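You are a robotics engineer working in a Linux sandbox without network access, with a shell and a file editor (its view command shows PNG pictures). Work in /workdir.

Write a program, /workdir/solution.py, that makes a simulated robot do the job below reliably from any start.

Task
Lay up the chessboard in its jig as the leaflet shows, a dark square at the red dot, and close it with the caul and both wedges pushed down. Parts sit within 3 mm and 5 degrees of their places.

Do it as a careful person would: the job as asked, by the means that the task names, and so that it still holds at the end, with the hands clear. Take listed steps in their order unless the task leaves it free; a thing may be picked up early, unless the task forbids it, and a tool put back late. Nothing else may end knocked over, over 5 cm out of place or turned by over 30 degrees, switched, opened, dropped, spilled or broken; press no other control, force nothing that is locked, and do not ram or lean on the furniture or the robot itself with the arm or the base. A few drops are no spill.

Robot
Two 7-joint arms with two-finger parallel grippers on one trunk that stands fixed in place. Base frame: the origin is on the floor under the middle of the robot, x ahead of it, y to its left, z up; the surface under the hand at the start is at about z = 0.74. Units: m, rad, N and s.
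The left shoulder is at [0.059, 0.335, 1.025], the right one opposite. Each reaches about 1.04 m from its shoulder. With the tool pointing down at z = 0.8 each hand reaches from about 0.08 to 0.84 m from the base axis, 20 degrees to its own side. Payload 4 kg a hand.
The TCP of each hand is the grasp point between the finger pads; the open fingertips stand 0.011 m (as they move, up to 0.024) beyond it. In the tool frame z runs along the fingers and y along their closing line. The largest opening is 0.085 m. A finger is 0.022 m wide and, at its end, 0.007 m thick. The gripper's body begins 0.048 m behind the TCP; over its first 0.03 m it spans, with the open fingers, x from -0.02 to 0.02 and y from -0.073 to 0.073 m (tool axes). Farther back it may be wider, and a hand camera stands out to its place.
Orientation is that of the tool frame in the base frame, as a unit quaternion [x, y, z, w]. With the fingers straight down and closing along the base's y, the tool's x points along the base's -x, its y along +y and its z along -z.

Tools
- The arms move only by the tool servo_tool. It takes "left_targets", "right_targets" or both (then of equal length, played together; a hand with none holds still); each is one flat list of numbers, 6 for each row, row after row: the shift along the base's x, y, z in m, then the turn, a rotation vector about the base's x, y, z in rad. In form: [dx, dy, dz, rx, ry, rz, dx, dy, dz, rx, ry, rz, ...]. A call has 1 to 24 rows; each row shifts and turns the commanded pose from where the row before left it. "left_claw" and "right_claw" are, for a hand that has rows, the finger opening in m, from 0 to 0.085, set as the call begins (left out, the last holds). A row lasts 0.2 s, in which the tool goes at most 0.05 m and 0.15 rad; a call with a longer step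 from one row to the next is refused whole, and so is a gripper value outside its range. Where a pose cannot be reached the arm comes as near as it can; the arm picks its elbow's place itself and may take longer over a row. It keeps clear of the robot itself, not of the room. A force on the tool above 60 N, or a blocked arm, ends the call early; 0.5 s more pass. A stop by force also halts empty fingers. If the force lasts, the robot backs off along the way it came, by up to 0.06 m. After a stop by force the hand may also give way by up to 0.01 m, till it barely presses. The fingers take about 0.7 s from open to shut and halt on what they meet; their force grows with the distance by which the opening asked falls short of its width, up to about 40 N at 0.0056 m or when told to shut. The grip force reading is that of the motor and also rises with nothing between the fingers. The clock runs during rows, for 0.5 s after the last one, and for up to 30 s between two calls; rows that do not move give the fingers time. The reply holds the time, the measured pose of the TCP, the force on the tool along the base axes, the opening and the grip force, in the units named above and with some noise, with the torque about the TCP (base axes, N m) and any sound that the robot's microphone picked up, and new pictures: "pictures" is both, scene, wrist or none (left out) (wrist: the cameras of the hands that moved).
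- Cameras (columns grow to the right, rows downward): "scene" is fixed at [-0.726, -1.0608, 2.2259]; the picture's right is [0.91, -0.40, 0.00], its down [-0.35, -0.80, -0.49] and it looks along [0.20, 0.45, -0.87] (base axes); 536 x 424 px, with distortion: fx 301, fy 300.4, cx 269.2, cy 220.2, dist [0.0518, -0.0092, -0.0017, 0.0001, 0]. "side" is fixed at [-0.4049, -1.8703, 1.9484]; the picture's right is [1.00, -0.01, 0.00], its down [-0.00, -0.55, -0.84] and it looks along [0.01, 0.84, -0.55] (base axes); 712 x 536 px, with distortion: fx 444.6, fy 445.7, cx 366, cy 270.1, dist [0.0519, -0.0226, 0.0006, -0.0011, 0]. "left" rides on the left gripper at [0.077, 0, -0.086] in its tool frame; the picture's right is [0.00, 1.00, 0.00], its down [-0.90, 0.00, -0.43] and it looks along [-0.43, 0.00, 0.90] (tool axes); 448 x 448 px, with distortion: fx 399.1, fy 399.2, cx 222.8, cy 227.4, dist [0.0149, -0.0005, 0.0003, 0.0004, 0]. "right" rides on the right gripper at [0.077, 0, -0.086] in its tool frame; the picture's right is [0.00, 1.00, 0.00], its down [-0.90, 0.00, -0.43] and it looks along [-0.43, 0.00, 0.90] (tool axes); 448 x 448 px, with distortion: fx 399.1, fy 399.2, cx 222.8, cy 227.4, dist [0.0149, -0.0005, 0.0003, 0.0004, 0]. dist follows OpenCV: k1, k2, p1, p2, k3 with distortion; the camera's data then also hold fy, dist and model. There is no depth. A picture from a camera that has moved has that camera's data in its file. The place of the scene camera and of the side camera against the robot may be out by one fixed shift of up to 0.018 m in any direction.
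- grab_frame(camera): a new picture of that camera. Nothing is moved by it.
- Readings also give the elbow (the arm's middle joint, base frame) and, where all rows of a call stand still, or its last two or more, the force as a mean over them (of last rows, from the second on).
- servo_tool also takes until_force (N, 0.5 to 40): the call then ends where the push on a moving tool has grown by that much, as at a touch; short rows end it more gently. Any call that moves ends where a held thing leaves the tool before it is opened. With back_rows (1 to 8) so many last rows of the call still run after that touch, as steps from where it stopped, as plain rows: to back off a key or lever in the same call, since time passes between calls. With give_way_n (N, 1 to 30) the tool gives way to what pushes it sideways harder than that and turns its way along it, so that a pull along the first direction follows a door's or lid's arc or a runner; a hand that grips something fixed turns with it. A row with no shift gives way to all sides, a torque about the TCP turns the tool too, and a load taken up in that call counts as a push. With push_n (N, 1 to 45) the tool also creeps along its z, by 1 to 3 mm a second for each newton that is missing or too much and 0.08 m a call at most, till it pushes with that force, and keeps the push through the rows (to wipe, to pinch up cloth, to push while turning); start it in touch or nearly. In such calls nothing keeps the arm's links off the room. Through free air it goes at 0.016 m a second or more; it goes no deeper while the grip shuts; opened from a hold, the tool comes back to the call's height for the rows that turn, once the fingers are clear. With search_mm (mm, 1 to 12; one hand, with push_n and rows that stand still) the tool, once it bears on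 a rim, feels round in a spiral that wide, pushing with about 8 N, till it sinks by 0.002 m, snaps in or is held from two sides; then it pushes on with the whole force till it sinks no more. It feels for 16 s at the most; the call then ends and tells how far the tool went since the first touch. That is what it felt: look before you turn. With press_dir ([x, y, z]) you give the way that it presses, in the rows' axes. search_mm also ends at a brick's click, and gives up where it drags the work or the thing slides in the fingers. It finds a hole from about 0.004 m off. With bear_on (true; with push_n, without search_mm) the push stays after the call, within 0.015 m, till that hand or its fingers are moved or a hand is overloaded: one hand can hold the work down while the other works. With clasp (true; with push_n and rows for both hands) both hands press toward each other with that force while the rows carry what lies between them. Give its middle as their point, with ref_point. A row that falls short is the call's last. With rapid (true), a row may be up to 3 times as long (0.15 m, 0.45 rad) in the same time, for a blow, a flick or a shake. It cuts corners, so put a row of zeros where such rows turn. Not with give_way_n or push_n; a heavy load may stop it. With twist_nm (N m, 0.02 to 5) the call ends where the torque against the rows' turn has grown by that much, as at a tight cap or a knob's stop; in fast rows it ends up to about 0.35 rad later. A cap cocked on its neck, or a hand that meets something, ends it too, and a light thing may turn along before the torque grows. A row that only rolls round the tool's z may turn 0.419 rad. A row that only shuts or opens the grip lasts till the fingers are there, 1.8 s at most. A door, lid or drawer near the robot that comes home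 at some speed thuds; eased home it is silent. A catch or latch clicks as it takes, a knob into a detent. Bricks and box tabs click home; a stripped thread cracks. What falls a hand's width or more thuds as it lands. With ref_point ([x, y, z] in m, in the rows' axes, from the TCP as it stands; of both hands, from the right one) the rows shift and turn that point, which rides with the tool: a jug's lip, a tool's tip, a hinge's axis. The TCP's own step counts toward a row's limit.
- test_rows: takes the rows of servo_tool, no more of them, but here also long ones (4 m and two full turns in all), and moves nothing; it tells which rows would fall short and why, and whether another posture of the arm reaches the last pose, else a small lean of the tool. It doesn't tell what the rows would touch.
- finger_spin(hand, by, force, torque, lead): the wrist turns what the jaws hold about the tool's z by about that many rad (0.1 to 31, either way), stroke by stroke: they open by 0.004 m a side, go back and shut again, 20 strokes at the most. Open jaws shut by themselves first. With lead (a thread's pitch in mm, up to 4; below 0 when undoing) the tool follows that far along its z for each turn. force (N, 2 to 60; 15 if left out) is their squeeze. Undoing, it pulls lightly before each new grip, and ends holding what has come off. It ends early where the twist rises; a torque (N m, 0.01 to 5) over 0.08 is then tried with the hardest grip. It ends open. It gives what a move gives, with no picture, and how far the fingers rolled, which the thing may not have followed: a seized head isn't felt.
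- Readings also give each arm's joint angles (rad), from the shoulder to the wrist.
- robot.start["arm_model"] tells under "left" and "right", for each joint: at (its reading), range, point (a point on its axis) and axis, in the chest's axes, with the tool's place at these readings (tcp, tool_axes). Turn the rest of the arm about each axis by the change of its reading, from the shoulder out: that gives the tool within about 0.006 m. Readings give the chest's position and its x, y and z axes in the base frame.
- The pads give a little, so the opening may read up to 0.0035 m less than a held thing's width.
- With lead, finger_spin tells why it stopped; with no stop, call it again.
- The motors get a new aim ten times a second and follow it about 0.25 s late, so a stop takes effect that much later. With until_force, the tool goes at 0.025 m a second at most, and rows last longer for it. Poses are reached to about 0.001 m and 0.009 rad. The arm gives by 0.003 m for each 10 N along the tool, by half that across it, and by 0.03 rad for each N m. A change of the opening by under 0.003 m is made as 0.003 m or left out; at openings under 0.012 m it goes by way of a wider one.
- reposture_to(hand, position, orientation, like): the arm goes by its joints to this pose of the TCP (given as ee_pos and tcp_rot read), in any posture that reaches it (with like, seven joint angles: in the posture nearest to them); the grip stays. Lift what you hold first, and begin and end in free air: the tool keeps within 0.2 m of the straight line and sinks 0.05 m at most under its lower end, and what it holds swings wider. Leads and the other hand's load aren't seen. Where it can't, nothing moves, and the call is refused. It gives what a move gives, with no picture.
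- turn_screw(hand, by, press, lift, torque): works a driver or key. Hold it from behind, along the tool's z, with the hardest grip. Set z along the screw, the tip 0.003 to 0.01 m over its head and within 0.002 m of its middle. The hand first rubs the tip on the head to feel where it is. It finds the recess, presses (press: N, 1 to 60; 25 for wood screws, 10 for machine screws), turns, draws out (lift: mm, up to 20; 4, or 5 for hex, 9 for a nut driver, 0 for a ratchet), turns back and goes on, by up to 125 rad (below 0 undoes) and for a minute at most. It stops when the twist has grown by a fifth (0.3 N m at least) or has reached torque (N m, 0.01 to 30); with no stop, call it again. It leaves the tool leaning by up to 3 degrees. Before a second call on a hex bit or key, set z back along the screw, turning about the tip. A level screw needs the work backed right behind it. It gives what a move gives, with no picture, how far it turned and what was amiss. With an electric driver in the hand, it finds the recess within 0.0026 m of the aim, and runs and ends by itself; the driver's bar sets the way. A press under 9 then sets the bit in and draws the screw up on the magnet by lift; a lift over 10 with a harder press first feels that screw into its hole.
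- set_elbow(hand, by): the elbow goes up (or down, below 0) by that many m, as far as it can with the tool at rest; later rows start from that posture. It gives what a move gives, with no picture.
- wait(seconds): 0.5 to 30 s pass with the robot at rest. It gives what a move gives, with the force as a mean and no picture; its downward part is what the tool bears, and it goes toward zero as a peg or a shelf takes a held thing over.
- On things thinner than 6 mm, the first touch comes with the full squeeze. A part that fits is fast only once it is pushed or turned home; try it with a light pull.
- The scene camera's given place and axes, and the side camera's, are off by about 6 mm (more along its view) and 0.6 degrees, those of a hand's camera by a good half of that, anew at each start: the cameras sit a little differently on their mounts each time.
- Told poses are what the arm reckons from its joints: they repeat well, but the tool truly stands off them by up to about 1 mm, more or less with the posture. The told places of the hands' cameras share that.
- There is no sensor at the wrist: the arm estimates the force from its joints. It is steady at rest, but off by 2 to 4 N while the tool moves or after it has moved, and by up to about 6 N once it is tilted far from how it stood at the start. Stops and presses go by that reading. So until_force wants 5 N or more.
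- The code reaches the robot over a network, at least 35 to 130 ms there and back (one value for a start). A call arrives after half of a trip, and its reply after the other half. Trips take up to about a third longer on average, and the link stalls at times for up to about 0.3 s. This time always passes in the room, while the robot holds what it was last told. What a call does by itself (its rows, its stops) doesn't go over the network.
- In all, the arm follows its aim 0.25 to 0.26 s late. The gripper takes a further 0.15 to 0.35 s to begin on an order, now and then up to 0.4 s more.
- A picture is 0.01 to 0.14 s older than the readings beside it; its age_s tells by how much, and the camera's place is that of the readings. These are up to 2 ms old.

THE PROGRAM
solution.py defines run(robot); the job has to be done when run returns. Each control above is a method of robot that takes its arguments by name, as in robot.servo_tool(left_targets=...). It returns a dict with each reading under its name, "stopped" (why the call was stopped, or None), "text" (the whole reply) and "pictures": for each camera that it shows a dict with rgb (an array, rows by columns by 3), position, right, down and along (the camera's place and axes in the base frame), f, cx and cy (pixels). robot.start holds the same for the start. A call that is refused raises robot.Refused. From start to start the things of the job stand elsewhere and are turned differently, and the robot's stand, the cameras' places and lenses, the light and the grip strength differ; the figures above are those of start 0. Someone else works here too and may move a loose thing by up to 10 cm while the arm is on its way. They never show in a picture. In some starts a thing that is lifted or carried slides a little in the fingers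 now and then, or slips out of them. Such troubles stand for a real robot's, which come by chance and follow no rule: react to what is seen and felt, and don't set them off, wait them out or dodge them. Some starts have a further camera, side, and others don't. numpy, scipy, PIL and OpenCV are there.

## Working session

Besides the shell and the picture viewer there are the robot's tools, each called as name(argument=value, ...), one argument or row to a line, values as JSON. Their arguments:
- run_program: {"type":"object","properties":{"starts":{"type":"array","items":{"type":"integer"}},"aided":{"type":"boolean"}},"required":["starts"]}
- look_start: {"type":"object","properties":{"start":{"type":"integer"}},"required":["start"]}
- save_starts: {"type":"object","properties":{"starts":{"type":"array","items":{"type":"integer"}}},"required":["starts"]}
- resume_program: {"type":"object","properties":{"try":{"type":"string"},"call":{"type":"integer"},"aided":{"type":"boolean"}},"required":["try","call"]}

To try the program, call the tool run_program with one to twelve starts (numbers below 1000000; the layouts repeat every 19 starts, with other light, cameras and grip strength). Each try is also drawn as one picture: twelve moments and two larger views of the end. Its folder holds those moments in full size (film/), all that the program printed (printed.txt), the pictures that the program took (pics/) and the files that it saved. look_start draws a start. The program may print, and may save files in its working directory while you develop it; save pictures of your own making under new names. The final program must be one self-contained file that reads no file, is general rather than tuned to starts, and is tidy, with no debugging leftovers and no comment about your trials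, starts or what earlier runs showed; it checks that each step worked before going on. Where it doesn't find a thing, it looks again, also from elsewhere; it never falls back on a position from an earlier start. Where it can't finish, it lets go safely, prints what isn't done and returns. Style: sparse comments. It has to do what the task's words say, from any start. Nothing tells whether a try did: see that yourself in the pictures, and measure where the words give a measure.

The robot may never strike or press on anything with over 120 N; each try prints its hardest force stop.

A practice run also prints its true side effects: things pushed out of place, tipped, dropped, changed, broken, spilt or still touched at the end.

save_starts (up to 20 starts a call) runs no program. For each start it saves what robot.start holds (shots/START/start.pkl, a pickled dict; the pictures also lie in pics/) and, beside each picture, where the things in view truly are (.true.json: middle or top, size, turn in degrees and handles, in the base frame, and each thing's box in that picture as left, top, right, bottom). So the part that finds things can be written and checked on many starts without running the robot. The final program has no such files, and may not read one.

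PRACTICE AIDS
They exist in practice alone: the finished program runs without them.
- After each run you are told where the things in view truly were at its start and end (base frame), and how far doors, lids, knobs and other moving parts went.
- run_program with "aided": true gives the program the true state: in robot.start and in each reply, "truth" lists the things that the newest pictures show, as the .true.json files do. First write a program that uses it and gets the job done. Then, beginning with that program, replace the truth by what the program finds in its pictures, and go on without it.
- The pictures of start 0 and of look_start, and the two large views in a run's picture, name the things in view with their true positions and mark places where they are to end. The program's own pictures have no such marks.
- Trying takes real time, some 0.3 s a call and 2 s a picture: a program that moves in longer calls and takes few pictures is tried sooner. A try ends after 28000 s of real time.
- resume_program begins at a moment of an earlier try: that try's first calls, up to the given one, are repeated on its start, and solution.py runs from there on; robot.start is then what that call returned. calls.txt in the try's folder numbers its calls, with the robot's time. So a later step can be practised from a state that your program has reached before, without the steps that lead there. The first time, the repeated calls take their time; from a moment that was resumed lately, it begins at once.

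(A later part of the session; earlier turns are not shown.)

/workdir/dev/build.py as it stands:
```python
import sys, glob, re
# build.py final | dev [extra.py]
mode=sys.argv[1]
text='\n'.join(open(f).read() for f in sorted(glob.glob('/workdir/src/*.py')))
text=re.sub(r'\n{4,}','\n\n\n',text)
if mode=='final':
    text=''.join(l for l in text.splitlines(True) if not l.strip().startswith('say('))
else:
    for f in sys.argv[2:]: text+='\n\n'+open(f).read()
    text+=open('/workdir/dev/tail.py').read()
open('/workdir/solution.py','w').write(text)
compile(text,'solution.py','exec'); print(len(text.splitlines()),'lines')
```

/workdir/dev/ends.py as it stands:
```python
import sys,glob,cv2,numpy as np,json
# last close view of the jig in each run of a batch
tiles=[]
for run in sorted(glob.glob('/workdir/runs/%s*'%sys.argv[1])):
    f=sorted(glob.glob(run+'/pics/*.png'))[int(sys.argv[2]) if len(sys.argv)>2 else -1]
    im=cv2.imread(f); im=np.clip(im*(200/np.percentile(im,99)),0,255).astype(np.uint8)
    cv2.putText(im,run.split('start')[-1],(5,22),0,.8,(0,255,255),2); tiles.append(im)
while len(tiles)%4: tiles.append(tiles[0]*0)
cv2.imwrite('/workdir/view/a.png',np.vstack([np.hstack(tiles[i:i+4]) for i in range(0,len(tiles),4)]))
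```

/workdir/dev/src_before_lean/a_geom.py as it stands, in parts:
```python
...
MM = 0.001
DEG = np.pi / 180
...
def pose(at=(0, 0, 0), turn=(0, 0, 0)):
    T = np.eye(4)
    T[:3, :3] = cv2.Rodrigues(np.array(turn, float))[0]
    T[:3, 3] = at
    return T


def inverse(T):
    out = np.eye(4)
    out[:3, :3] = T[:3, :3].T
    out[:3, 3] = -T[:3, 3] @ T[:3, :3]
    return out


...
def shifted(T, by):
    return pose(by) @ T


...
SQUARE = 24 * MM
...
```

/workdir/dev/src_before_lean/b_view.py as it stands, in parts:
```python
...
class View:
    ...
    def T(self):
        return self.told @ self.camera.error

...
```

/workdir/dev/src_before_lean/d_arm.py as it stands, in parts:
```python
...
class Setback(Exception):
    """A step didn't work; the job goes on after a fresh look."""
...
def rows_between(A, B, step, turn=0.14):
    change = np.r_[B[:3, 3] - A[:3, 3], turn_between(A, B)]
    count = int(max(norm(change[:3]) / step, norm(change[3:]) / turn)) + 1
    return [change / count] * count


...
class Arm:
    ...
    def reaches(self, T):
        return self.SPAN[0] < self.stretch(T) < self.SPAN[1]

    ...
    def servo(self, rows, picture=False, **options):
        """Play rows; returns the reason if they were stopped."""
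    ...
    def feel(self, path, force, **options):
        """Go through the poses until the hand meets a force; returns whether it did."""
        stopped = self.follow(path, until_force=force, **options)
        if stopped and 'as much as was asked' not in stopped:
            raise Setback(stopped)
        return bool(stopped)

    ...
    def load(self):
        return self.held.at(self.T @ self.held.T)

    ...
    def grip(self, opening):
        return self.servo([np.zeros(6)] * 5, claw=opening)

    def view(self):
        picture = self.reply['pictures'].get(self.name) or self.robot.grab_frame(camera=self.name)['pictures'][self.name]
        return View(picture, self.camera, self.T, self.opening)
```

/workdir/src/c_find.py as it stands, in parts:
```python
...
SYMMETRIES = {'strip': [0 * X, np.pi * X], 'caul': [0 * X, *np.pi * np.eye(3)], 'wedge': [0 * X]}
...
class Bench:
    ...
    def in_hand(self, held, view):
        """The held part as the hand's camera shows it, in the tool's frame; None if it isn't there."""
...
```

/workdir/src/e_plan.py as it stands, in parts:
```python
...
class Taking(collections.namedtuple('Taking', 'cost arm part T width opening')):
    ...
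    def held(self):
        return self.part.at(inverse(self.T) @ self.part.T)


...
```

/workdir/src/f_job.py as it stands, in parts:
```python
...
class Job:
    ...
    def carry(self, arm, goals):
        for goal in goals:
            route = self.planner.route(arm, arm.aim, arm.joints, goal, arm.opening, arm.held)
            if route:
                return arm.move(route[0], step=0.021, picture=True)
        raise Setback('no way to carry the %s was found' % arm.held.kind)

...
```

```bash
cd /workdir; cat src/a_geom.py; cat src/b_view.py; cat dev/tail.py
```

```text
"""Lay up a chessboard in its jig: eight strips, the caul, two wedges."""
import collections
import contextlib
import functools
import itertools

import cv2
import numpy as np
from scipy.spatial.transform import Rotation

MM = 0.001
DEG = np.pi / 180
X, Y, Z = np.eye(3)


# ---------------------------------------------------------------- poses and shapes

def pose(at=(0, 0, 0), turn=(0, 0, 0)):
    T = np.eye(4)
    T[:3, :3] = cv2.Rodrigues(np.array(turn, float))[0]
    T[:3, 3] = at
    return T


def inverse(T):
    out = np.eye(4)
    out[:3, :3] = T[:3, :3].T
    out[:3, 3] = -T[:3, 3] @ T[:3, :3]
    return out


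def apply(T, points):
    return np.asarray(points) @ T[:3, :3].T + T[:3, 3]


def shifted(T, by):
    return pose(by) @ T


def turned(T, turn):
    """Turn about the base's axes through the pose's own origin."""
    out = pose(turn=turn) @ T
    out[:3, 3] = T[:3, 3]
    return out


def turn_between(A, B):
    return Rotation.from_matrix(B[:3, :3] @ A[:3, :3].T).as_rotvec()


def norm(v):
    return np.linalg.norm(v, axis=-1)


def unit(v):
    return v / np.maximum(norm(v), 1e-12)[..., None]


def heading(v):
    return np.arctan2(v[1], v[0])


def wrap(angle):
    return (angle + np.pi) % (2 * np.pi) - np.pi


def block(x, y, z, low_y=None):
    """Corners of a box given in mm; low_y gives other y limits at the first z."""
    ys = (low_y or y, y)
    return MM * np.array([[x[i], ys[k][j], z[k]] for i, j, k in itertools.product((0, 1), repeat=3)])


FACES = np.array([[0, 1, 3, 2], [4, 5, 7, 6], [0, 1, 5, 4], [2, 3, 7, 6], [0, 2, 6, 4], [1, 3, 7, 5]])
EDGES = np.array([(a, a + b) for a in range(8) for b in (1, 2, 4) if not a & b])
TABLE, LIGHT, DARK, RED, CHERRY, PLY, OAK, PAPER, HAND = range(9)


class Shape:
    """A union of convex six-sided blocks, each with its material."""

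    def __init__(self, blocks, paints, lines=()):
        self.corners = np.array(blocks)
        self.paints = np.broadcast_to(paints, len(blocks))
        quads = self.corners[:, FACES]
        normals = unit(np.cross(quads[:, :, 2] - quads[:, :, 0], quads[:, :, 3] - quads[:, :, 1]))
        middles = quads.mean(2)
        self.middles = self.corners.mean(1)
        self.normals = normals * np.sign(((middles - self.middles[:, None]) * normals).sum(-1))[..., None]
        self.offsets = (self.normals * middles).sum(-1)
        self.radii = norm(self.corners - self.middles[:, None]).max(1)
        self.half = np.abs(self.corners).max((0, 1))
        self.lines = np.array([*self.corners[:, EDGES].reshape(-1, 2, 3), *lines])


class Thing:
    def __init__(self, kind, T, shape=None):
        self.kind, self.T, self.shape = kind, T, shape or SHAPES[kind]

    def at(self, T):
        return Thing(self.kind, T, self.shape)

    @property
    def middle(self):
        return self.T[:3, 3]

    @property
    def corners(self):
        return apply(self.T, self.shape.corners)

    @property
    def normals(self):
        return self.shape.normals @ self.T[:3, :3].T

    def lattice(self, share=1.0):
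        """Points spread evenly through a one-block thing."""
        weights = [np.stack([0.5 - t, 0.5 + t], -1) for t in (np.linspace(-0.5, 0.5, n) * share for n in (13, 3, 3))]
        return np.einsum('ai,bj,ck,ijkx->abcx', *weights, self.corners[0].reshape(2, 2, 2, 3)).reshape(-1, 3)


SQUARE = 24 * MM
PLATE = 12 * MM
RED_DOT = MM * np.array([-106, 9, 22.2])


def strip_shape():
    """The strip runs along x with its dark end at -x."""
    ring = [(-12, -9), (12, -9), (12, 9), (-12, 9)]
    joints = [MM * np.array([(x, *ring[i]), (x, *ring[i - 1])]) for x in range(-72, 73, 24) for i in range(4)]
    return Shape([block((-96, 96), (-12, 12), (-9, 9))], LIGHT, joints)


def jig_shape():
    """The origin is on the table under the middle of the fence's inner face; the pockets lie at -y."""
    low, high = (12, 22.2), (12, 31.3)
    blocks = [block((-118, 118), (-258, 22), (0, 12)), block((-114.8, 114.8), (0, 18), low)]
    for side in (-1, 1):
        x = side * 52
        blocks += [block((side * 96.8, side * 114.8), (-206.9, 0), low),
                   block((x - 15.9, x + 15.9), (-256.2, -226.6), high, (-256.2, -223.5)),
                   block((x - 21.9, x - 15.9), (-256.2, -213.1), high), block((x + 15.9, x + 21.9), (-256.2, -213.1), high)]
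    return Shape(blocks, [PLY] + [OAK] * 9)


def finger_reach(opening):
    """How far the fingertips stand beyond the TCP."""
    return np.sqrt(0.0575 ** 2 - (opening / 2 - 0.0055) ** 2) - 0.033


@functools.lru_cache(maxsize=200)
def hand_shape(opening):
    tip, w = finger_reach(opening) / MM, opening / 2 / MM
    blocks = []
    for s in (-1, 1):
        blocks += [block((-11, 11), (s * w, s * (w + 7)), (tip - 38, tip)),
                   block((-9, 9), (s * w, s * (w + 13.4)), (tip - 38, tip - 5.5)),
                   block((-18, 18), (s * w, s * (w + 22)), (-48, tip - 36), (s * min(w, 12), s * min(w + 46, 73)))]
    blocks += [block((-20, 20), (-73, 73), (-110, -48)), block((-56, 42), (-42, 42), (-150, -72)),
               block((40, 101), (-17, 17), (-115, -77)), block((-48, 88), (-48, 48), (-330, -135))]
    return Shape(blocks, HAND)


SHAPES = {
    'strip': strip_shape(),
    'caul': Shape([block((-96, 96), (-8, 8), (-15, 15))], RED),
    'wedge': Shape([block((-15, 15), (-10.3, 10.3), (-21, 21), (-3.1, 10.3))], CHERRY),
    'jig': jig_shape(),
    'table': Shape([block((-3000, 3000), (-3000, 3000), (-40, 0))], TABLE),
    'leaflet': Shape([block((-210, 210), (125, 128), (0, 265), (0, 193))], PAPER),
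    'foot': Shape([block((-210, 210), (1.5, 13.5), (0, 1)), block((-225, 225), (-16.5, -1.5), (0, 1))], [PAPER, TABLE]),
}


def clearance(movers, obstacles):
    """A lower bound of the gap between two lists of things, from their faces."""
    def spread(a, b):
        corners, normals = (np.concatenate([getattr(t, key) for t in a]) for key in ('corners', 'normals'))
        own = (normals @ corners.transpose(0, 2, 1)).max(-1)
        other = np.concatenate([t.corners for t in b])
        reach = (normals.reshape(-1, 3) @ other.reshape(-1, 3).T).reshape(len(own), 6, -1, 8).min(-1)
        return (reach - own[..., None]).max(1)
    return np.maximum(spread(movers, obstacles), spread(obstacles, movers).T).min()


def cast(origin, rays, things):
    """Distance, owner, material and upward slope of the first face along each unit ray."""
    depth = np.full(len(rays), np.inf)
    owner, paint, up = np.full(len(rays), -1), np.full(len(rays), HAND), np.ones(len(rays))
    for index, thing in enumerate(things):
        shape = thing.shape
        start, ways = apply(inverse(thing.T), origin), rays @ thing.T[:3, :3]
        for k in range(6 if thing.kind == 'hand' else len(shape.corners)):
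            to = shape.middles[k] - start
            near = np.flatnonzero(to @ to - (ways @ to) ** 2 < shape.radii[k] ** 2)
            if not len(near):
                continue
            slope = ways[near] @ shape.normals[k].T
            t = (shape.offsets[k] - shape.normals[k] @ start) / np.where(slope == 0, 1e-12, slope)
            enter = np.where(slope < 0, t, -np.inf)
            face, first = enter.argmax(1), enter.max(1)
            hit = (first > 0) & (first < np.where(slope >= 0, t, np.inf).min(1)) & (first < depth[near])
            near = near[hit]
            depth[near], owner[near], paint[near] = first[hit], index, shape.paints[k]
            up[near] = thing.normals[k, face[hit], 2]
            if thing.kind == 'strip':
                square = np.clip((start[0] + ways[near, 0] * first[hit]) // SQUARE, -4, 3)
                paint[near] = np.where(square % 2, LIGHT, DARK)
    return depth, owner, paint, up


# ---------------------------------------------------------------- pictures

# Log green, log red/green and log blue/green of each material's top face, against the table's.
COLOURS = np.array([[0, 0, 0], [.68, .23, -.04], [-.32, .44, -.03], [-.55, 1.12, -.16], [-.05, .63, -.26],
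                    [.64, .26, -.09], [.42, .38, -.31], [.62, .17, .08], [-1.1, .16, .03]])
SHADE = np.array([-.55, .01, -.06])


def expected_colour(paint, up):
    return COLOURS[paint] + SHADE * (1 - np.clip(up, 0, 1))[..., None]


def mismatch(colour, expected):
    """0 where a colour is as expected, up to 1; shadows are forgiven more than highlights, unknown hues wholly."""
    d = np.nan_to_num(colour - expected)
    hue = (d[..., 1] / (0.09 + 0.14 * expected[..., 1])) ** 2 + (d[..., 2] / 0.15) ** 2
    square = (d[..., 0] / np.where(d[..., 0] > 0, 0.55, 1.4)) ** 2 + hue / np.where(expected[..., 1] > 0.9, 3, 1)
    return np.clip(square * 1.25 - 0.25, 0, 1)


def linear(colour):
    """Brightness (weighted down) and two colour differences: the space in which edges are located."""
    green = np.exp(colour[..., :1])
    return green * np.concatenate([np.full_like(green, 0.4), np.exp(colour[..., 1:]) - 1], -1)


def log_colour(rgb):
    r, g, b = np.log(cv2.GaussianBlur(rgb.astype(np.float32), (0, 0), 0.7) + 4).transpose(2, 0, 1)
    return np.dstack([g, r - g, b - g])


class Camera:
    """What is learnt of a hand's camera: its colour cast and the error of its mount."""

    def __init__(self):
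        self.cast = None
        self.error = np.eye(4)

    def balance(self, colour):
        if self.cast is None:
            lit = colour[colour[..., 0] >= np.percentile(colour[..., 0], 15)]
            self.cast = np.median(lit[lit[:, 1] < np.percentile(lit[:, 1], 20) + 0.04], 0)[1:]
        colour[..., 1:] -= self.cast
        few = colour[::4, ::4].reshape(-1, 3)
        levels = np.concatenate([few[norm(few[:, 1:] - COLOURS[m, 1:]) < 0.06, 0] - COLOURS[m, 0]
                                 for m in (TABLE, LIGHT, PLY)])
        usual, bright = np.percentile(levels if len(levels) > 100 else few[:, 0], (50, 90))
        colour[..., 0] -= max(usual, bright - 0.2)
        return colour


class View:
    def __init__(self, picture, camera, tool, opening):
        self.camera, self.tool = camera, tool
        self.hand = Thing('hand', tool, hand_shape(opening))
        self.told = pose(picture['position'])
        self.told[:3, :3] = Rotation.from_matrix(np.array([picture[k] for k in ('right', 'down', 'along')]).T).as_matrix()
        self.focal = np.array([picture['f'], picture.get('fy', picture['f'])])
        self.centre = np.array([picture['cx'], picture['cy']])
        K = np.diag([*self.focal, 1.0])
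        K[:2, 2] = self.centre
        rgb = np.ascontiguousarray(picture['rgb'])
        self.size = np.array(rgb.shape[1::-1])
        maps = cv2.initUndistortRectifyMap(K, np.array(picture.get('dist', [0.0] * 5), float), None, K,
                                           rgb.shape[1::-1], cv2.CV_32FC1)
        rgb = cv2.remap(rgb, *maps, cv2.INTER_CUBIC, borderMode=cv2.BORDER_REPLICATE)
        self.colour = camera.balance(log_colour(rgb))
        self.signal = linear(self.colour)
        # The hue of pale things is unknown where the picture is overexposed.
        clipped = (cv2.blur(rgb, (3, 3)) > 246) & (self.colour[..., 1:2] < 0.5)
        self.colour[..., 1:][clipped[..., [0, 2]] | clipped[..., 1:2]] = np.nan

    @property
    def T(self):
        return self.told @ self.camera.error

    def project(self, points):
        local = apply(inverse(self.T), points)
        return local[..., :2] / np.maximum(local[..., 2:], 0.01) * self.focal + self.centre

    def rays(self, pixels):
        flat = (pixels - self.centre) / self.focal
        return unit(np.concatenate([flat, np.ones_like(flat[..., :1])], -1)) @ self.T[:3, :3].T

    def on_level(self, pixels, z):
        rays, origin = self.rays(pixels), self.T[:3, 3]
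        return origin + rays * ((z - origin[2]) / np.minimum(rays[..., 2:], -0.05))

    def inside(self, pixels, margin=4):
        return ((pixels > margin) & (pixels < self.size - 1 - margin)).all(-1)

    def scale(self, point):
        """Pixels to the metre near a point."""
        return self.focal[0] / max(norm(point - self.T[:3, 3]), 0.09)

    def trace(self, pixels, things):
        return cast(self.T[:3, 3], self.rays(pixels), [*things, self.hand])

    def shows(self, thing, others):
        """The share of a part that is in plain view."""
        pixels = self.project(thing.lattice(0.8))
        inside = self.inside(pixels)
        return (self.trace(pixels[inside], [thing, *others])[1] == 0).sum() / len(pixels) if inside.any() else 0.0

    def sample(self, pixels):
        column, row = np.rint(pixels).astype(int).T
        return self.colour[row, column]

    def likeness(self, paints, known):
        """At half size, how much more each pixel is like each material than like the known things, and a mask."""
        pixels = np.dstack(np.meshgrid(*(np.arange(0.0, n, 2) for n in self.size)))
        _, owner, paint, up = (a.reshape(pixels.shape[:2]) for a in self.trace(pixels.reshape(-1, 2), known))
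        colour, shown = self.colour[::2, ::2], (owner < 0) | np.isin(paint, (LIGHT, DARK, RED, CHERRY))
        unexplained = mismatch(colour, expected_colour(paint, up))
        costs = [mismatch(colour, COLOURS[paint]) for paint in paints]
        alike = [np.where(owner < 0, 0.5 - cost, (unexplained - cost) / 2) for cost in costs]
        return (np.dstack([*alike, shown]) * shown[..., None]).astype(np.float32)

    def judge(self, thing, others):
        """Areas in pixels: where the thing would show, where it fits there, and what it explains that the others don't."""
        outline = self.project(thing.corners.reshape(-1, 3))
        low, high = np.maximum(outline.min(0), 2), np.minimum(outline.max(0), self.size - 3)
        if (high <= low).any():
            return np.zeros(3)
        step = max(1, int(np.sqrt((high - low).prod() / 3000)))
        pixels = np.dstack(np.meshgrid(*(np.arange(np.ceil(a), b, step) for a, b in zip(low, high)))).reshape(-1, 2)
        _, owner, paint, up = self.trace(pixels, [thing, *others])
        pixels, colour = pixels[owner == 0], expected_colour(paint, up)[owner == 0]
        seen = self.sample(pixels)
        cost, without = mismatch(seen, colour), mismatch(seen, expected_colour(*self.trace(pixels, others)[2:]))
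        return step ** 2 * np.array([len(cost), (1 - cost).sum(), (without - cost).sum()])

    def edge_points(self, thing, others, reach):
        """Points on the thing's visible edges, their normals in the picture and where the edges are seen."""
        ends = thing.shape.lines
        counts = np.clip(norm(ends[:, 1] - ends[:, 0]) * self.scale(thing.middle) / 5, 2, 60).astype(int)
        line = np.repeat(np.arange(len(ends)), counts)
        way = ends[line, 1] - ends[line, 0]
        points = ends[line, 0] + way * np.concatenate([(np.arange(n) + 0.7) / (n + 0.4) for n in counts])[:, None]
        world = apply(thing.T, points)
        pixels = self.project(world)
        along = unit(self.project(apply(thing.T, points + 0.01 * way)) - pixels)
        keep = self.inside(pixels)
        keep[keep] = self.trace(pixels[keep], [thing, *others])[0] > norm(world[keep] - self.T[:3, 3]) - 0.5 * MM
        points, pixels, along = points[keep], pixels[keep], along[keep]
        normal = along[:, ::-1] * [1, -1]

        beside = pixels[:, None] + np.array([-3, -1, 1, 3])[:, None] * normal[:, None]
        _, _, paint, up = self.trace(beside.reshape(-1, 2), [thing, *others])
        sides = linear(expected_colour(paint, up)).reshape(-1, 4, 3)
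        step = sides[:, 2] - sides[:, 1]
        clutter = norm(sides[:, 0] - sides[:, 1]) + norm(sides[:, 3] - sides[:, 2])
        keep = (norm(step) > 0.1) & (paint.reshape(-1, 4) != HAND).all(1)
        points, pixels, along, normal, step, clutter = (a[keep] for a in (points, pixels, along, normal, step, clutter))
        if not len(points):
            return points, normal, pixels, np.zeros(0)

        offsets = np.arange(-reach - 1.5, reach + 1.6, 0.5)
        grid = (pixels[:, None] + offsets[:, None] * normal[:, None]).astype(np.float32)
        profile = sum(cv2.remap(self.signal, grid + np.float32(t * along[:, None]), None, cv2.INTER_LINEAR,
                                borderMode=cv2.BORDER_REPLICATE) for t in (-1.5, 0, 1.5)) / 3
        profile = (profile * step[:, None]).sum(-1) / (step * step).sum(-1)[:, None]
        rise, offsets = profile[:, 4:] - profile[:, :-4], offsets[2:-2]
        mid = rise[:, 1:-1]
        peaks = (mid >= rise[:, :-2]) & (mid > rise[:, 2:])
        merit = np.where(peaks, np.minimum(mid, 0.5) / (1 + (offsets[1:-1] / reach) ** 2), 0)
        best, rows = merit.argmax(1) + 1, np.arange(len(points))
        a, b, c = rise[rows, best - 1], rise[rows, best], rise[rows, best + 1]
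        shift = offsets[best] + np.clip(0.25 * (a - c) / np.minimum(a - 2 * b + c, -1e-6), -0.5, 0.5)
        weight = (merit.max(1) > 0) * (b > 0.12) * np.clip(norm(step) / 0.3, 0, 1) / (1 + 2 * clutter / norm(step))
        return points, normal, pixels + shift[:, None] * normal, weight


def adjust(arrange, sigma, reaches):
    """Fit parameters with the prior sigma so that the edges of arrange(x) meet those in the pictures.

    arrange gives (view, thing, others) triples; each round searches as far as its reach, in mm.
    Returns the parameters and the share of edges that were met.
    """
    sigma = np.asarray(sigma, float)
    x = np.zeros(len(sigma))
    for reach in reaches:
        sights = arrange(x * sigma)
        spans = [np.clip(round(reach * MM * view.scale(thing.middle)), 2, 30) for view, thing, _ in sights]
        found = [view.edge_points(thing, others, span) for (view, thing, others), span in zip(sights, spans)]
        weight = np.concatenate([f[3] for f in found])
        span = np.repeat(spans, [len(f[3]) for f in found])

        def misfit(x):
            return np.concatenate([((view.project(apply(thing.T, points)) - seen) * normal).sum(1)
                                   for (view, thing, _), (points, normal, seen, _) in zip(arrange(x * sigma), found)])

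        x0, r0 = x, misfit(x)
        J = np.array([(misfit(x + 1e-3 * e) - r0) / 1e-3 for e in np.eye(len(x))]).T
        for share in np.geomspace(1 / 2, 1 / 6, 8):
            scale = np.maximum(span * share, 0.5)
            w = weight / (1 + ((r0 + J @ (x - x0)) / scale) ** 2) / (2 * np.minimum(scale, 1.5)) ** 2
            x = np.linalg.solve(J.T * w @ J + np.eye(len(x)), J.T * w @ (J @ x0 - r0))
    met = (np.abs(misfit(x)) < 1.5) & (weight > 0)
    return x * sigma, met.sum() / max(len(met), 10)



# ---- dev tail
import pickle, time, traceback


class Spy:
    def __init__(self, robot):
        self._r, self.log = robot, [('start', {}, self.strip(robot.start))]

    @staticmethod
    def strip(reply):
        out = {k: v for k, v in reply.items() if k not in ('pictures',)}
        out['pictures'] = {c: {k: v for k, v in p.items() if k != 'rgb'} for c, p in reply.get('pictures', {}).items()}
        return out

    def __getattr__(self, name):
        f = getattr(self._r, name)
        if not callable(f) or name == 'Refused':
            return f
        def call(**kw):
            reply = f(**kw)
            self.log.append((name, kw, self.strip(reply)))
            return reply
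        return call


def say(*a):
    line = ' '.join(map(str, ('[%d]' % (len(SPY.log) - 1), *a)))
    with open('said.txt', 'a') as f:
        f.write(line + '\n')
    if a[0] in ('SETBACK', 'STAGING', 'NOT IN', 'DRAG', 'HANDOVER'):
        print(line[:90])


_run = run


def run(robot):
    global SPY
    np.set_printoptions(suppress=True, linewidth=170, precision=4)
    SPY = Spy(robot)
    t = time.process_time()
    try:
        _run(SPY)
    except Exception:
        print(traceback.format_exc())
    print('cpu %.0f s, calls %d' % (time.process_time() - t, len(SPY.log)))
    pickle.dump(SPY.log, open('log.pkl', 'wb'))
```

```bash
cd /workdir; cat > dev/x_lean.py <<'EOF'
# dev only: leave parts over an edge so that they tip and lean
_insert = Job.insert
LEAN = {}
def insert(self, arm):
    bench = self.bench
    rng = LEAN.setdefault('rng', np.random.default_rng(int(abs(self.robot.start['left_ee_pos'][0]) * 1e4) + 5))
    todo = LEAN.setdefault('todo', [int(rng.integers(0, 3)), int(rng.integers(3, 8)), int(rng.choice([8, 9, 10]))])
    if bench.done not in todo:
        return _insert(self, arm)
    todo.remove(bench.done)
    arm.held = bench.in_hand(arm.held, arm.view()) or arm.held
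    kind, half, n = arm.held.kind, arm.held.shape.half, min(bench.done, 8)
    off = rng.uniform(1, 6) * MM
    spots = [((0, 18 * MM + off, 22.2 * MM), 0), ((-114.8 * MM - off, -0.1, 22.2 * MM), 90), ((114.8 * MM + off, -0.1, 22.2 * MM), 90)]
    if 0 < n < 7:
        spots += [((0, -n * SQUARE - off, 30 * MM), 0)] * 2
    for k in rng.permutation(len(spots)):
        at, yaw = spots[k]
        goals = [bench.jig.T @ pose(np.array(at) + (half[2] + 0.03) * Z, (yaw + more) * DEG * Z) @ pose(turn=flip) @ inverse(arm.held.T)
                 for more in (0, 180) for flip in SYMMETRIES[kind]]
        goals = [T for T in goals if T[2, 2] < -0.55 and arm.reaches(T)]
        try:
            self.carry(arm, goals)
        except Setback:
            continue
        arm.feel([shifted(arm.aim, -0.029 * Z)], 6)
        arm.servo([np.zeros(6)] * 5, claw=arm.opening + 0.016)
        arm.servo(rows_between(arm.T, shifted(arm.T, 0.06 * Z), 0.02))
        arm.grip(0)
        arm.aim = arm.T
        raise Setback('LEANED %s %s' % (kind, k))
    return _insert(self, arm)
Job.insert = insert
EOF
python dev/build.py dev dev/x_lean.py
```

```text
1690 lines
```

run_program(
  starts=[2,5,9,13],
  aided=true,
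)

```text
start 2: the program ran to its end; ended at 1034 s after 445 calls; force stops 0; side effects: none; picture: runs/034_start2/film.png
truly, at the start (base frame, m): checkered strip middle [0.618, 0.167, 0.749], turned -92.0 degrees; checkered strip middle [0.635, 0.214, 0.749], turned -90.0 degrees; checkered strip middle [0.652, 0.265, 0.749], turned 90.0 degrees; checkered strip middle [0.665, 0.351, 0.749], turned -62.0 degrees; checkered strip middle [0.603, -0.228, 0.749], turned 88.0 degrees; checkered strip middle [0.403, -0.08, 0.749], turned -11.0 degrees; checkered strip middle [0.457, -0.484, 0.749], turned 95.0 degrees; checkered strip middle [0.515, -0.42, 0.749], turned 90.0 degrees; red caul middle [0.46, 0.412, 0.755], turned 109.0 degrees; cherry wedge middle [0.432, -0.217, 0.761], turned 165.0 degrees; cherry wedge middle [0.678, -0.316, 0.761], turned -52.0 degrees
truly, at the end (base frame, m): checkered strip middle [0.605, -0.068, 0.761], turned -90.0 degrees; checkered strip middle [0.606, 0.004, 0.761], turned 90.0 degrees; checkered strip middle [0.605, 0.028, 0.761], turned -90.0 degrees; checkered strip middle [0.605, -0.044, 0.761], turned 90.0 degrees; checkered strip middle [0.605, 0.052, 0.761], turned 90.0 degrees; checkered strip middle [0.605, 0.076, 0.761], turned -90.0 degrees; checkered strip middle [0.605, -0.02, 0.761], turned -90.0 degrees; checkered strip middle [0.605, -0.092, 0.761], turned 90.0 degrees; red caul middle [0.604, -0.112, 0.767], turned -90.0 degrees; cherry wedge middle [0.553, -0.131, 0.773], turned -90.0 degrees; cherry wedge middle [0.657, -0.131, 0.773], turned -90.0 degrees; pointed oak bar middle [0.545, 0.549, 0.749], turned 1.0 degrees; pointed oak bar middle [0.545, 0.596, 0.749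], turned 5.0 degrees; pointed oak bar middle [0.545, 0.643, 0.749], turned -2.0 degrees; pointed oak bar middle [0.66, 0.549, 0.749], turned 3.0 degrees; pointed oak bar middle [0.66, 0.596, 0.749], turned -5.0 degrees
[39] SETBACK LEANED strip 0
Setback with 0 of 11 parts laid: LEANED strip 0.
[53] SETBACK stopped in row 10 (right hand): the held thing left the tool; the commanded p
Setback with 0 of 11 parts laid: stopped in row 10 (right hand): the held thing left the tool; the commanded pose is now the measured one.
[92] SETBACK stopped in row 5 (right hand): the held thing left the tool; the commanded po
Setback with 1 of 11 parts laid: stopped in row 5 (right hand): the held thing left the tool; the commanded pose is now the measured one.
[251] SETBACK LEANED strip 0
Setback with 6 of 11 parts laid: LEANED strip 0.
[290] STAGING strip [0.6026 0.125  0.752 ] 0 False [0.45  0.    0.825]
[309] SETBACK stopped in row 1 (right hand): the held thing left the tool; the commanded p
Setback with 7 of 11 parts laid: stopped in row 1 (right hand): the held thing left the tool; the commanded pose is now the measured one.
[376] SETBACK the wedge is not seen in the hand
Setback with 9 of 11 parts laid: the wedge is not seen in the hand.
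cpu 109 s, calls 446

start 5: the program ran to its end; ended at 1099 s after 471 calls; force stops 0; side effects: none; picture: runs/034_start5/film.png
truly, at the start (base frame, m): checkered strip middle [0.623, 0.248, 0.749], turned -90.0 degrees; checkered strip middle [0.458, 0.51, 0.749], turned -91.0 degrees; checkered strip middle [0.486, 0.359, 0.749], turned -87.0 degrees; checkered strip middle [0.749, 0.332, 0.749], turned -112.0 degrees; checkered strip middle [0.541, -0.129, 0.749], turned 88.0 degrees; checkered strip middle [0.568, -0.186, 0.749], turned 98.0 degrees; checkered strip middle [0.644, -0.245, 0.749], turned 89.0 degrees; checkered strip middle [0.583, -0.316, 0.749], turned -88.0 degrees; red caul middle [0.713, 0.479, 0.755], turned -95.0 degrees; cherry wedge middle [0.403, -0.209, 0.761], turned 5.0 degrees; cherry wedge middle [0.537, -0.402, 0.761], turned 84.0 degrees
truly, at the end (base frame, m): checkered strip middle [0.605, 0.176, 0.761], turned -90.0 degrees; checkered strip middle [0.605, 0.128, 0.761], turned -90.0 degrees; checkered strip middle [0.605, 0.152, 0.761], turned 90.0 degrees; checkered strip middle [0.605, 0.08, 0.761], turned -90.0 degrees; checkered strip middle [0.605, 0.056, 0.761], turned 90.0 degrees; checkered strip middle [0.605, 0.008, 0.761], turned -90.0 degrees; checkered strip middle [0.605, 0.032, 0.761], turned -90.0 degrees; checkered strip middle [0.606, 0.104, 0.761], turned 90.0 degrees; red caul middle [0.606, -0.013, 0.767], turned 90.0 degrees; cherry wedge middle [0.656, -0.031, 0.773], turned -90.0 degrees; cherry wedge middle [0.553, -0.031, 0.773], turned -90.0 degrees; pointed oak bar middle [0.545, 0.649, 0.749], turned 1.0 degrees; pointed oak bar middle [0.545, 0.696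, 0.749], turned 5.0 degrees; pointed oak bar middle [0.66, 0.649, 0.749], turned 3.0 degrees; pointed oak bar middle [0.545, 0.743, 0.749], turned -2.0 degrees; pointed oak bar middle [0.66, 0.696, 0.749], turned -5.0 degrees
[90] SETBACK LEANED strip 3
Setback with 2 of 11 parts laid: LEANED strip 3.
[98] STAGING strip [0.6053 0.117  0.7638] 0 False [0.45  0.    0.825]
[246] SETBACK LEANED strip 1
Setback with 6 of 11 parts laid: LEANED strip 1.
[279] SETBACK no strip was found
Setback with 7 of 11 parts laid: no strip was found.
[289] STAGING strip [0.4674 0.0865 0.752 ] 0 False [0.45  0.    0.825]
[356] SETBACK LEANED caul 1
Setback with 8 of 11 parts laid: LEANED caul 1.
[365] STAGING caul [0.4477 0.0872 0.748 ] 0 False [0.45  0.    0.825]
cpu 100 s, calls 472

start 9: the program ran to its end; ended at 1332 s after 526 calls; force stops 0; side effects: none; picture: runs/034_start9/film.png
truly, at the start (base frame, m): checkered strip middle [0.632, 0.095, 0.749], turned -86.0 degrees; checkered strip middle [0.631, 0.152, 0.749], turned 96.0 degrees; checkered strip middle [0.608, 0.221, 0.749], turned 80.0 degrees; checkered strip middle [0.647, 0.314, 0.749], turned -88.0 degrees; checkered strip middle [0.7, -0.281, 0.749], turned 91.0 degrees; checkered strip middle [0.617, -0.332, 0.749], turned 94.0 degrees; checkered strip middle [0.45, -0.436, 0.749], turned 63.0 degrees; checkered strip middle [0.874, -0.46, 0.749], turned 21.0 degrees; red caul middle [0.72, 0.39, 0.755], turned 82.0 degrees; cherry wedge middle [0.545, -0.598, 0.761], turned 1.0 degrees; cherry wedge middle [0.663, -0.541, 0.761], turned 79.0 degrees
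truly, at the end (base frame, m): checkered strip middle [0.654, -0.046, 0.761], turned 90.0 degrees; checkered strip middle [0.654, -0.07, 0.761], turned -90.0 degrees; checkered strip middle [0.655, -0.094, 0.761], turned 90.0 degrees; checkered strip middle [0.654, 0.002, 0.761], turned 90.0 degrees; checkered strip middle [0.655, -0.142, 0.761], turned 90.0 degrees; checkered strip middle [0.655, 0.026, 0.761], turned -90.0 degrees; checkered strip middle [0.655, -0.022, 0.761], turned -90.0 degrees; checkered strip middle [0.655, -0.118, 0.761], turned -90.0 degrees; red caul middle [0.655, -0.162, 0.767], turned -90.0 degrees; cherry wedge middle [0.706, -0.181, 0.773], turned -90.0 degrees; cherry wedge middle [0.603, -0.182, 0.773], turned -90.0 degrees; pointed oak bar middle [0.595, 0.499, 0.749], turned 1.0 degrees; pointed oak bar middle [0.595, 0.546, 0.749], turned 5.0 degrees; pointed oak bar middle [0.595, 0.593, 0.749], turned -2.0 degrees; pointed oak bar middle [0.595, 0.64, 0.749], turned 5.0 degrees; pointed oak bar middle [0.71, 0.499, 0.749], turned 3.0 degrees
[32] SETBACK stopped in row 5 (right hand): the held thing left the tool; the commanded po
Setback with 0 of 11 parts laid: stopped in row 5 (right hand): the held thing left the tool; the commanded pose is now the measured one.
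[82] SETBACK LEANED strip 1
Setback with 1 of 11 parts laid: LEANED strip 1.
[163] SETBACK LEANED strip 4
Setback with 3 of 11 parts laid: LEANED strip 4.
[174] STAGING strip [ 0.6551 -0.0579  0.7642] 0 False [0.45  0.    0.825]
[287] DRAG strip [ 0.8737 -0.4583  0.749 ] [-0.1124 -0.0421  0.    ] right [155.4084 -22. 
[325] DRAG strip [ 0.5227 -0.0592  0.752 ] [-0.0211  0.0213  0.    ] right [-114.5916    0
[333] STAGING strip [ 0.5033 -0.0376  0.752 ] 0 False [0.45  0.    0.825]
[398] SETBACK LEANED caul 0
Setback with 8 of 11 parts laid: LEANED caul 0.
[407] DRAG caul [0.6541 0.0796 0.748 ] [-0.0208  0.0216  0.    ] left [-114.5916    0.    
[415] STAGING caul [0.6345 0.1005 0.748 ] 0 False [0.45  0.    0.825]
[432] SETBACK stopped in row 17 (right hand): the held thing left the tool; the commanded 
Setback with 8 of 11 parts laid: stopped in row 17 (right hand): the held thing left the tool; the commanded pose is now the measured one.
cpu 165 s, calls 527

start 13: the program ran to its end; ended at 1247 s after 499 calls; force stops 0; side effects: none; picture: runs/034_start13/film.png
truly, at the start (base frame, m): checkered strip middle [0.616, 0.168, 0.749], turned -95.0 degrees; checkered strip middle [0.574, 0.226, 0.749], turned 89.0 degrees; checkered strip middle [0.656, 0.27, 0.749], turned 90.0 degrees; checkered strip middle [0.729, 0.347, 0.749], turned 87.0 degrees; checkered strip middle [0.495, -0.034, 0.749], turned -7.0 degrees; checkered strip middle [0.605, -0.215, 0.749], turned 93.0 degrees; checkered strip middle [0.48, -0.307, 0.749], turned 74.0 degrees; checkered strip middle [0.603, -0.536, 0.749], turned 146.0 degrees; red caul middle [0.657, 0.452, 0.755], turned 69.0 degrees; cherry wedge middle [0.505, -0.415, 0.761], turned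 -77.0 degrees; cherry wedge middle [0.696, -0.312, 0.761], turned -177.0 degrees; pointed oak bar middle [0.595, 0.549, 0.749], turned 1.0 degrees; pointed oak bar middle [0.71, 0.549, 0.749], turned 3.0 degrees; pointed oak bar middle [0.595, 0.596, 0.749], turned 5.0 degrees; leaflet middle [0.909, 0.075, 0.873], turned -79.0 degrees
truly, at the end (base frame, m): checkered strip middle [0.654, 0.076, 0.761], turned -90.0 degrees; checkered strip middle [0.655, -0.068, 0.761], turned 90.0 degrees; checkered strip middle [0.655, -0.044, 0.761], turned 90.0 degrees; checkered strip middle [0.655, 0.052, 0.761], turned 90.0 degrees; checkered strip middle [0.655, -0.092, 0.761], turned -90.0 degrees; checkered strip middle [0.655, 0.004, 0.761], turned 90.0 degrees; checkered strip middle [0.655, 0.028, 0.761], turned -90.0 degrees; checkered strip middle [0.655, -0.02, 0.761], turned -90.0 degrees; red caul middle [0.655, -0.112, 0.767], turned -90.0 degrees; cherry wedge middle [0.706, -0.131, 0.773], turned -90.0 degrees; cherry wedge middle [0.603, -0.13, 0.773], turned -90.0 degrees; pointed oak bar middle [0.595, 0.549, 0.749], turned 1.0 degrees; pointed oak bar middle [0.595, 0.596, 0.749], turned 5.0 degrees; pointed oak bar middle [0.595, 0.643, 0.749], turned -2.0 degrees; pointed oak bar middle [0.71, 0.549, 0.749], turned 3.0 degrees; pointed oak bar middle [0.595, 0.69, 0.749], turned 5.0 degrees
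[35] SETBACK LEANED strip 1
Setback with 0 of 11 parts laid: LEANED strip 1.
[50] SETBACK stopped in row 4 (left hand): the held thing left the tool; the commanded pos
Setback with 0 of 11 parts laid: stopped in row 4 (left hand): the held thing left the tool; the commanded pose is now the measured one.
[206] SETBACK LEANED strip 3
Setback with 5 of 11 parts laid: LEANED strip 3.
[217] DRAG strip [ 0.6541 -0.0463  0.763 ] [-0.0003 -0.03    0.    ] right [65.4084  0.   
[224] STAGING strip [ 0.6536 -0.0739  0.763 ] 0 False [0.45  0.    0.825]
[303] STAGING strip [ 0.52   -0.0089  0.752 ] 0 False [0.45  0.    0.825]
[306] SETBACK the strip is not as it was
Setback with 7 of 11 parts laid: the strip is not as it was.
[315] DRAG strip [ 0.5202 -0.0089  0.752 ] [-0.0212  0.0213  0.    ] right [-24.5916   0. 
[325] STAGING strip [0.5018 0.0115 0.752 ] 0 False [0.45  0.    0.825]
[441] SETBACK LEANED wedge 1
Setback with 10 of 11 parts laid: LEANED wedge 1.
[450] STAGING wedge [ 0.5114 -0.0076  0.7503] 0 False [ 0.54   -0.2571  0.8178]
cpu 175 s, calls 500
```

```bash
cd /workdir; python dev/ok.py 034; grep -h -E "studied|stock|SETBACK|STAGING|DRAG" runs/034_start5/said.txt | cut -c1-260; python dev/ends.py 034 -2
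```

```text
034_start13 max mm [1.  1.3 0. ] yaw 0.0 tilt 180 setbacks 5 OK
034_start2 max mm [1.  0.3 0. ] yaw 0.0 tilt 0 setbacks 6 OK
034_start5 max mm [1. 1. 0.] yaw 0.0 tilt 180 setbacks 4 OK
034_start9 max mm [1.  0.7 0. ] yaw 0.0 tilt 180 setbacks 5 OK
[90] SETBACK LEANED strip 3
[95] stock 2 [('s', [583, -316, 749]), ('s', [643, -245, 749]), ('s', [459, 510, 749]), ('s', [541, -130, 749]), ('s', [568, -186, 749]), ('c', [713, 478, 755]), ('w', [403, -210, 761]), ('w', [537, -402, 761]), ('s', [604, 117, 766])]
[98] studied ('strip', array([0.6053, 0.117 , 0.7638]), array([-0.0003,  1.    ,  0.    ]))
[98] STAGING strip [0.6053 0.117  0.7638] 0 False [0.45  0.    0.825]
[246] SETBACK LEANED strip 1
[251] stock 6 [('s', [643, -245, 749]), ('c', [713, 478, 755]), ('w', [403, -210, 761]), ('w', [537, -402, 761]), ('s', [467, 87, 752])]
[279] SETBACK no strip was found
[284] stock 7 [('c', [713, 478, 755]), ('w', [403, -210, 761]), ('w', [537, -402, 761]), ('s', [467, 87, 752])]
[289] studied ('strip', array([0.4674, 0.0865, 0.752 ]), array([ 0.,  1., -0.]))
[289] STAGING strip [0.4674 0.0865 0.752 ] 0 False [0.45  0.    0.825]
[356] SETBACK LEANED caul 1
[361] stock 8 [('w', [403, -210, 761]), ('w', [537, -402, 761]), ('c', [448, 87, 748])]
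[365] studied ('caul', array([0.4477, 0.0872, 0.748 ]), array([ 0.,  1., -0.]))
[365] STAGING caul [0.4477 0.0872 0.748 ] 0 False [0.45  0.    0.825]
```

View /workdir/view/a.png

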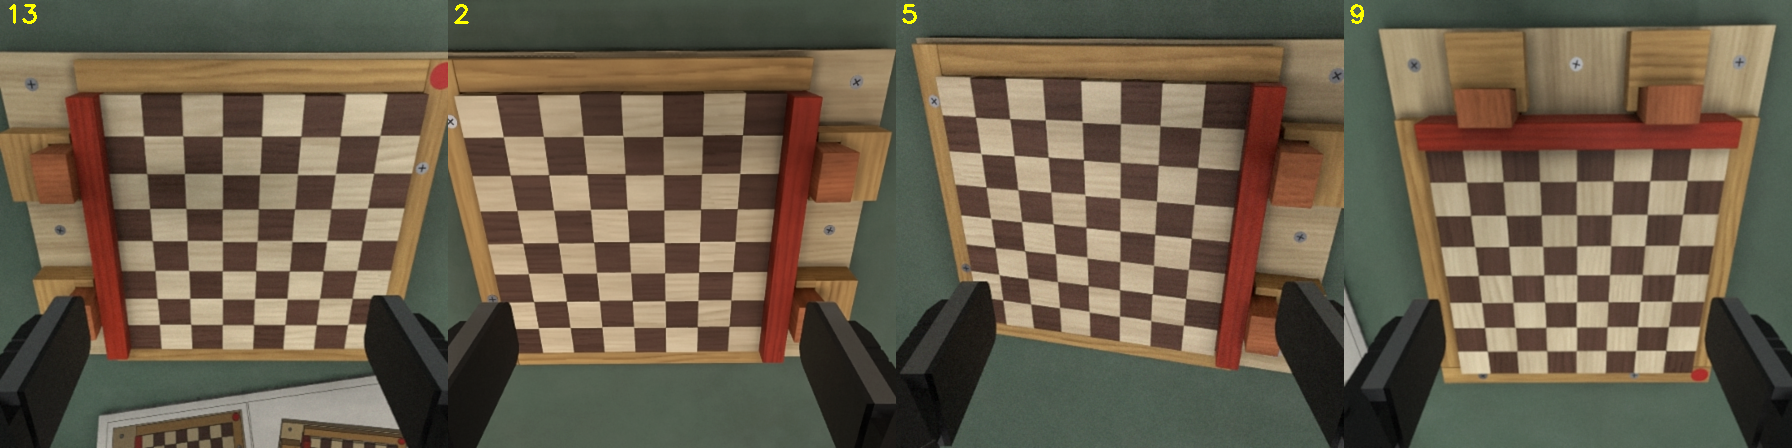

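```bash
cd /workdir; cat > dev/tilts.py <<'EOF'
import sys,glob,pickle,numpy as np
for run in sorted(glob.glob('/workdir/runs/%s*'%sys.argv[1])):
    log=pickle.load(open(run+'/log.pkl','rb')); last=None; seen={}
    for i,(n,kw,r) in enumerate(log):
        for t in r.get('truth',[]):
            if t['name'] in('checkered strip','red caul','cherry wedge') and t['centre'][2]<0.785:
                tl=t.get('tilt',0)
                if 8<tl%90<82:
                    key=(t['name'],tuple(np.round(t['centre'],3)),round(tl))
                    seen.setdefault(key,[]).append(i)
    print(run[14:],[(k[0][-5:],[float(v) for v in k[1]],k[2],v[0],v[-1]) for k,v in seen.items() if len(v)>2])
EOF
python dev/tilts.py 034; grep -n -E "^\[(25[0-9]|26[0-9]|27[0-9])\]" runs/034_start5/said.txt | cut -c1-200
```

```text
034_start13 []
034_start2 []
034_start5 []
034_start9 []
73:[251] stock 6 [('s', [643, -245, 749]), ('c', [713, 478, 755]), ('w', [403, -210, 761]), ('w', [537, -402, 761]), ('s', [467, 87, 752])]
74:[252] confirmed strip [-0.   0.1 -0. ] by right [-1.  0.  0.]
75:[254] stays 1.0 0.96 [ 0.2  0.  -0. ]
76:[261] in hand 0.94 0.97 [ 0.5  0.9 -0.4] [-0.  -0.3 -0.1]
77:[261] jig [-0.5 -0.4  0.  -0.8] 0.89
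78:[267] against [ 0.6 -0.3  0.5] [ 2.3 -2.1 -1. ]
79:[270] down [-0.7 -0.1 -3.1] [ 2.1 -3.2 -0.6]
80:[273] lies [ -0.7 -16.9  -0.    0.2]
81:[276] poked False [ 0.4 26.1  0.4] [ 0.7 -7.4  3.5]
82:[279] lies [-0.8  0.  -0.   0.1]
83:[279] SETBACK no strip was found
```

```bash
cd /workdir; python dev/tilts.py 033; cat dev/x_resume.py; grep -n -E "SETBACK|STAGING|DRAG|studied|stock" runs/033_start9/said.txt | cut -c1-220 | head -50; python dev/tilts.py 02 | grep -v '\[\]' | cut -c1-300
```

```text
033_start1 []
033_start14 []
033_start9 [('strip', [0.61, 0.073, 0.754], 35, 184, 231), ('strip', [0.61, 0.072, 0.754], 38, 232, 397), ('strip', [0.611, 0.072, 0.754], 38, 398, 408), ('strip', [0.611, 0.072, 0.754], 37, 409, 438), ('wedge', [0.691, -0.49, 0.747], 81, 571, 653), ('wedge', [0.591, -0.333, 0.747], 81, 655, 684)]
# dev only: go on from the dropped wedge
_Job = Job.__init__
def _job(self, robot):
    _Job(self, robot)
    J, LF, CL, d, C = pickle.load(open('/workdir/dev/b979829.pkl', 'rb'))
    b = self.bench
    b.jig, b.leaflets, b.clutter, b.dark_end, b.done = Thing('jig', J), [Thing('leaflet', T) for T in LF], CL, d, 10
    for arm in self.arms:
        arm.camera.cast, arm.camera.error = C[arm.name]
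    self.ready, self.record, self.failures = True, 10, 1
Job.__init__ = _job
5:[25] SETBACK the strip has moved
6:[31] stock 0 [('s', [648, 315, 749]), ('s', [700, -279, 749]), ('s', [874, -458, 749]), ('s', [633, 95, 749]), ('s', [451, -435, 749]), ('s', [609, 222, 749]), ('s', [632, 153, 749]), ('c', [721, 392, 755]), ('w', [663
8:[34] SETBACK the strip has moved
9:[40] stock 0 [('s', [648, 315, 749]), ('s', [700, -279, 749]), ('s', [874, -458, 749]), ('s', [633, 95, 749]), ('s', [451, -435, 749]), ('s', [609, 222, 749]), ('s', [632, 153, 749]), ('c', [721, 392, 755]), ('w', [663
57:[184] SETBACK stopped in row 13 (left hand): the held thing left the tool; the commanded pose is now the measured one
58:[189] stock 5 [('s', [874, -458, 749]), ('s', [633, 95, 749]), ('c', [721, 392, 755]), ('w', [663, -539, 761]), ('w', [545, -597, 761]), ('s', [606, 75, 766])]
59:[192] studied None
60:[192] SETBACK a part is not where it seemed to be
61:[224] stock 5 [('s', [874, -458, 749]), ('s', [633, 95, 749]), ('c', [721, 392, 755]), ('w', [663, -539, 761]), ('w', [545, -597, 761])]
64:[230] SETBACK stopped in row 1 (left hand): the force on the tool changed by as much as was asked; the commanded pose now lies on the row's line, as far along as the tool got
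67:[264] stock 5 [('s', [633, 102, 749]), ('s', [874, -458, 749]), ('c', [721, 391, 755]), ('w', [663, -539, 761]), ('w', [545, -597, 761])]
69:[267] SETBACK the strip is not as it was
70:[272] stock 5 [('s', [874, -458, 749]), ('c', [721, 391, 755]), ('w', [663, -539, 761]), ('w', [545, -597, 761]), ('s', [633, 102, 749]), ('s', [613, 73, 757])]
71:[276] studied None
72:[276] SETBACK a part is not where it seemed to be
73:[281] stock 5 [('s', [874, -458, 749]), ('c', [721, 391, 755]), ('w', [663, -539, 761]), ('w', [545, -597, 761]), ('s', [633, 102, 749]), ('s', [611, 73, 752])]
74:[282] DRAG strip [0.6331 0.1025 0.749 ] [-0.0503  0.0487  0.    ] left [90.  0.  0.]
86:[318] DRAG strip [ 0.8745 -0.4582  0.749 ] [-0.1124 -0.0421  0.    ] right [-0. 22.  0.]
99:[358] studied None
100:[358] SETBACK a part is not where it seemed to be
101:[363] stock 7 [('c', [721, 391, 755]), ('w', [663, -539, 761]), ('w', [545, -597, 761]), ('s', [611, 72, 752])]
102:[369] studied None
103:[369] SETBACK a part is not where it seemed to be
104:[376] stock 7 [('c', [721, 391, 755]), ('w', [663, -539, 761]), ('w', [545, -597, 761]), ('s', [612, 71, 749])]
105:[377] DRAG strip [0.6116 0.0711 0.749 ] [0.0213 0.0212 0.    ] left [90.  0.  0.]
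106:[377] SETBACK the strip has moved
116:[397] DRAG strip [0.6115 0.0742 0.749 ] [-0.0001  0.03    0.    ] left [180.   0.   0.]
118:[401] SETBACK the strip is not where it was left
119:[406] stock 7 [('c', [722, 391, 755]), ('w', [663, -539, 761]), ('w', [545, -597, 761]), ('s', [610, 76, 749])]
120:[407] DRAG strip [0.6102 0.0756 0.749 ] [0.0212 0.0212 0.    ] left [180.   0.   0.]
122:[411] SETBACK the strip is not where it was left
123:[416] stock 7 [('c', [722, 391, 755]), ('w', [663, -539, 761]), ('w', [545, -597, 761]), ('s', [612, 76, 749])]
124:[417] DRAG strip [0.6122 0.0758 0.749 ] [0.0212 0.0212 0.    ] left [90.  0.  0.]
125:[417] SETBACK the strip has moved
135:[437] DRAG strip [0.6122 0.0744 0.749 ] [0.   0.03 0.  ] left [180.   0.   0.]
137:[441] SETBACK the strip is not where it was left
138:[446] stock 7 [('c', [721, 391, 755]), ('w', [663, -539, 761]), ('w', [545, -597, 761]), ('s', [612, 83, 752])]
139:[450] studied ('strip', array([0.6121, 0.0835, 0.752 ]), array([-0., -1., -0.]))
140:[450] STAGING strip [0.6121 0.0835 0.752 ] 0 False [0.45  0.    0.825]
155:[504] SETBACK the caul has moved
156:[510] stock 8 [('w', [663, -539, 761]), ('w', [545, -597, 761]), ('c', [721, 392, 755])]
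158:[513] SETBACK the caul has moved
159:[519] stock 8 [('w', [663, -539, 761]), ('w', [545, -597, 761]), ('c', [721, 392, 755])]
168:[546] SETBACK the wedge has moved
169:[552] stock 9 [('w', [663, -539, 761]), ('w', [546, -597, 761])]
171:[555] SETBACK the wedge has moved
172:[561] stock 9 [('w', [663, -539, 761]), ('w', [546, -597, 761])]
175:[570] SETBACK stopped in row 6 (right hand): the held thing left the tool; the commanded pose is now the measured one
196:[620] studied ('wedge', array([ 0.6914, -0.4887,  0.7466]), array([-0.    ,  0.9856,  0.169 ]))
197:[620] STAGING wedge [ 0.6914 -0.4887  0.7466] 1 False [ 0.57   -0.2966  0.8063]
020_start10 [('wedge', [0.589, -0.271, 0.747], 81, 334, 353), ('wedge', [0.479, -0.3, 0.747], 81, 355, 367)]
020_start15 [('wedge', [0.785, -0.17, 0.747], 81, 331, 383), ('wedge', [0.541, -0.181, 0.747], 81, 386, 399)]
020_start16 [('wedge', [0.609, -0.2, 0.747], 81, 270, 307)]
021_start104 [('wedge', [0.664, -0.455, 0.747], 81, 313, 328), ('wedge', [0.569, -0.302, 0.747], 81, 332, 347)]Traceback (most recent call last):
  File "/workdir/dev/tilts.py", line 3, in <module>
    log=pickle.load(open(run+'/log.pkl','rb')); last=None; seen={}
                    ~~~~^^^^^^^^^^^^^^^^^^^^^
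FileNotFoundError: [Errno 2] No such file or directory: '/workdir/runs/022_start1150/log.pkl'
```

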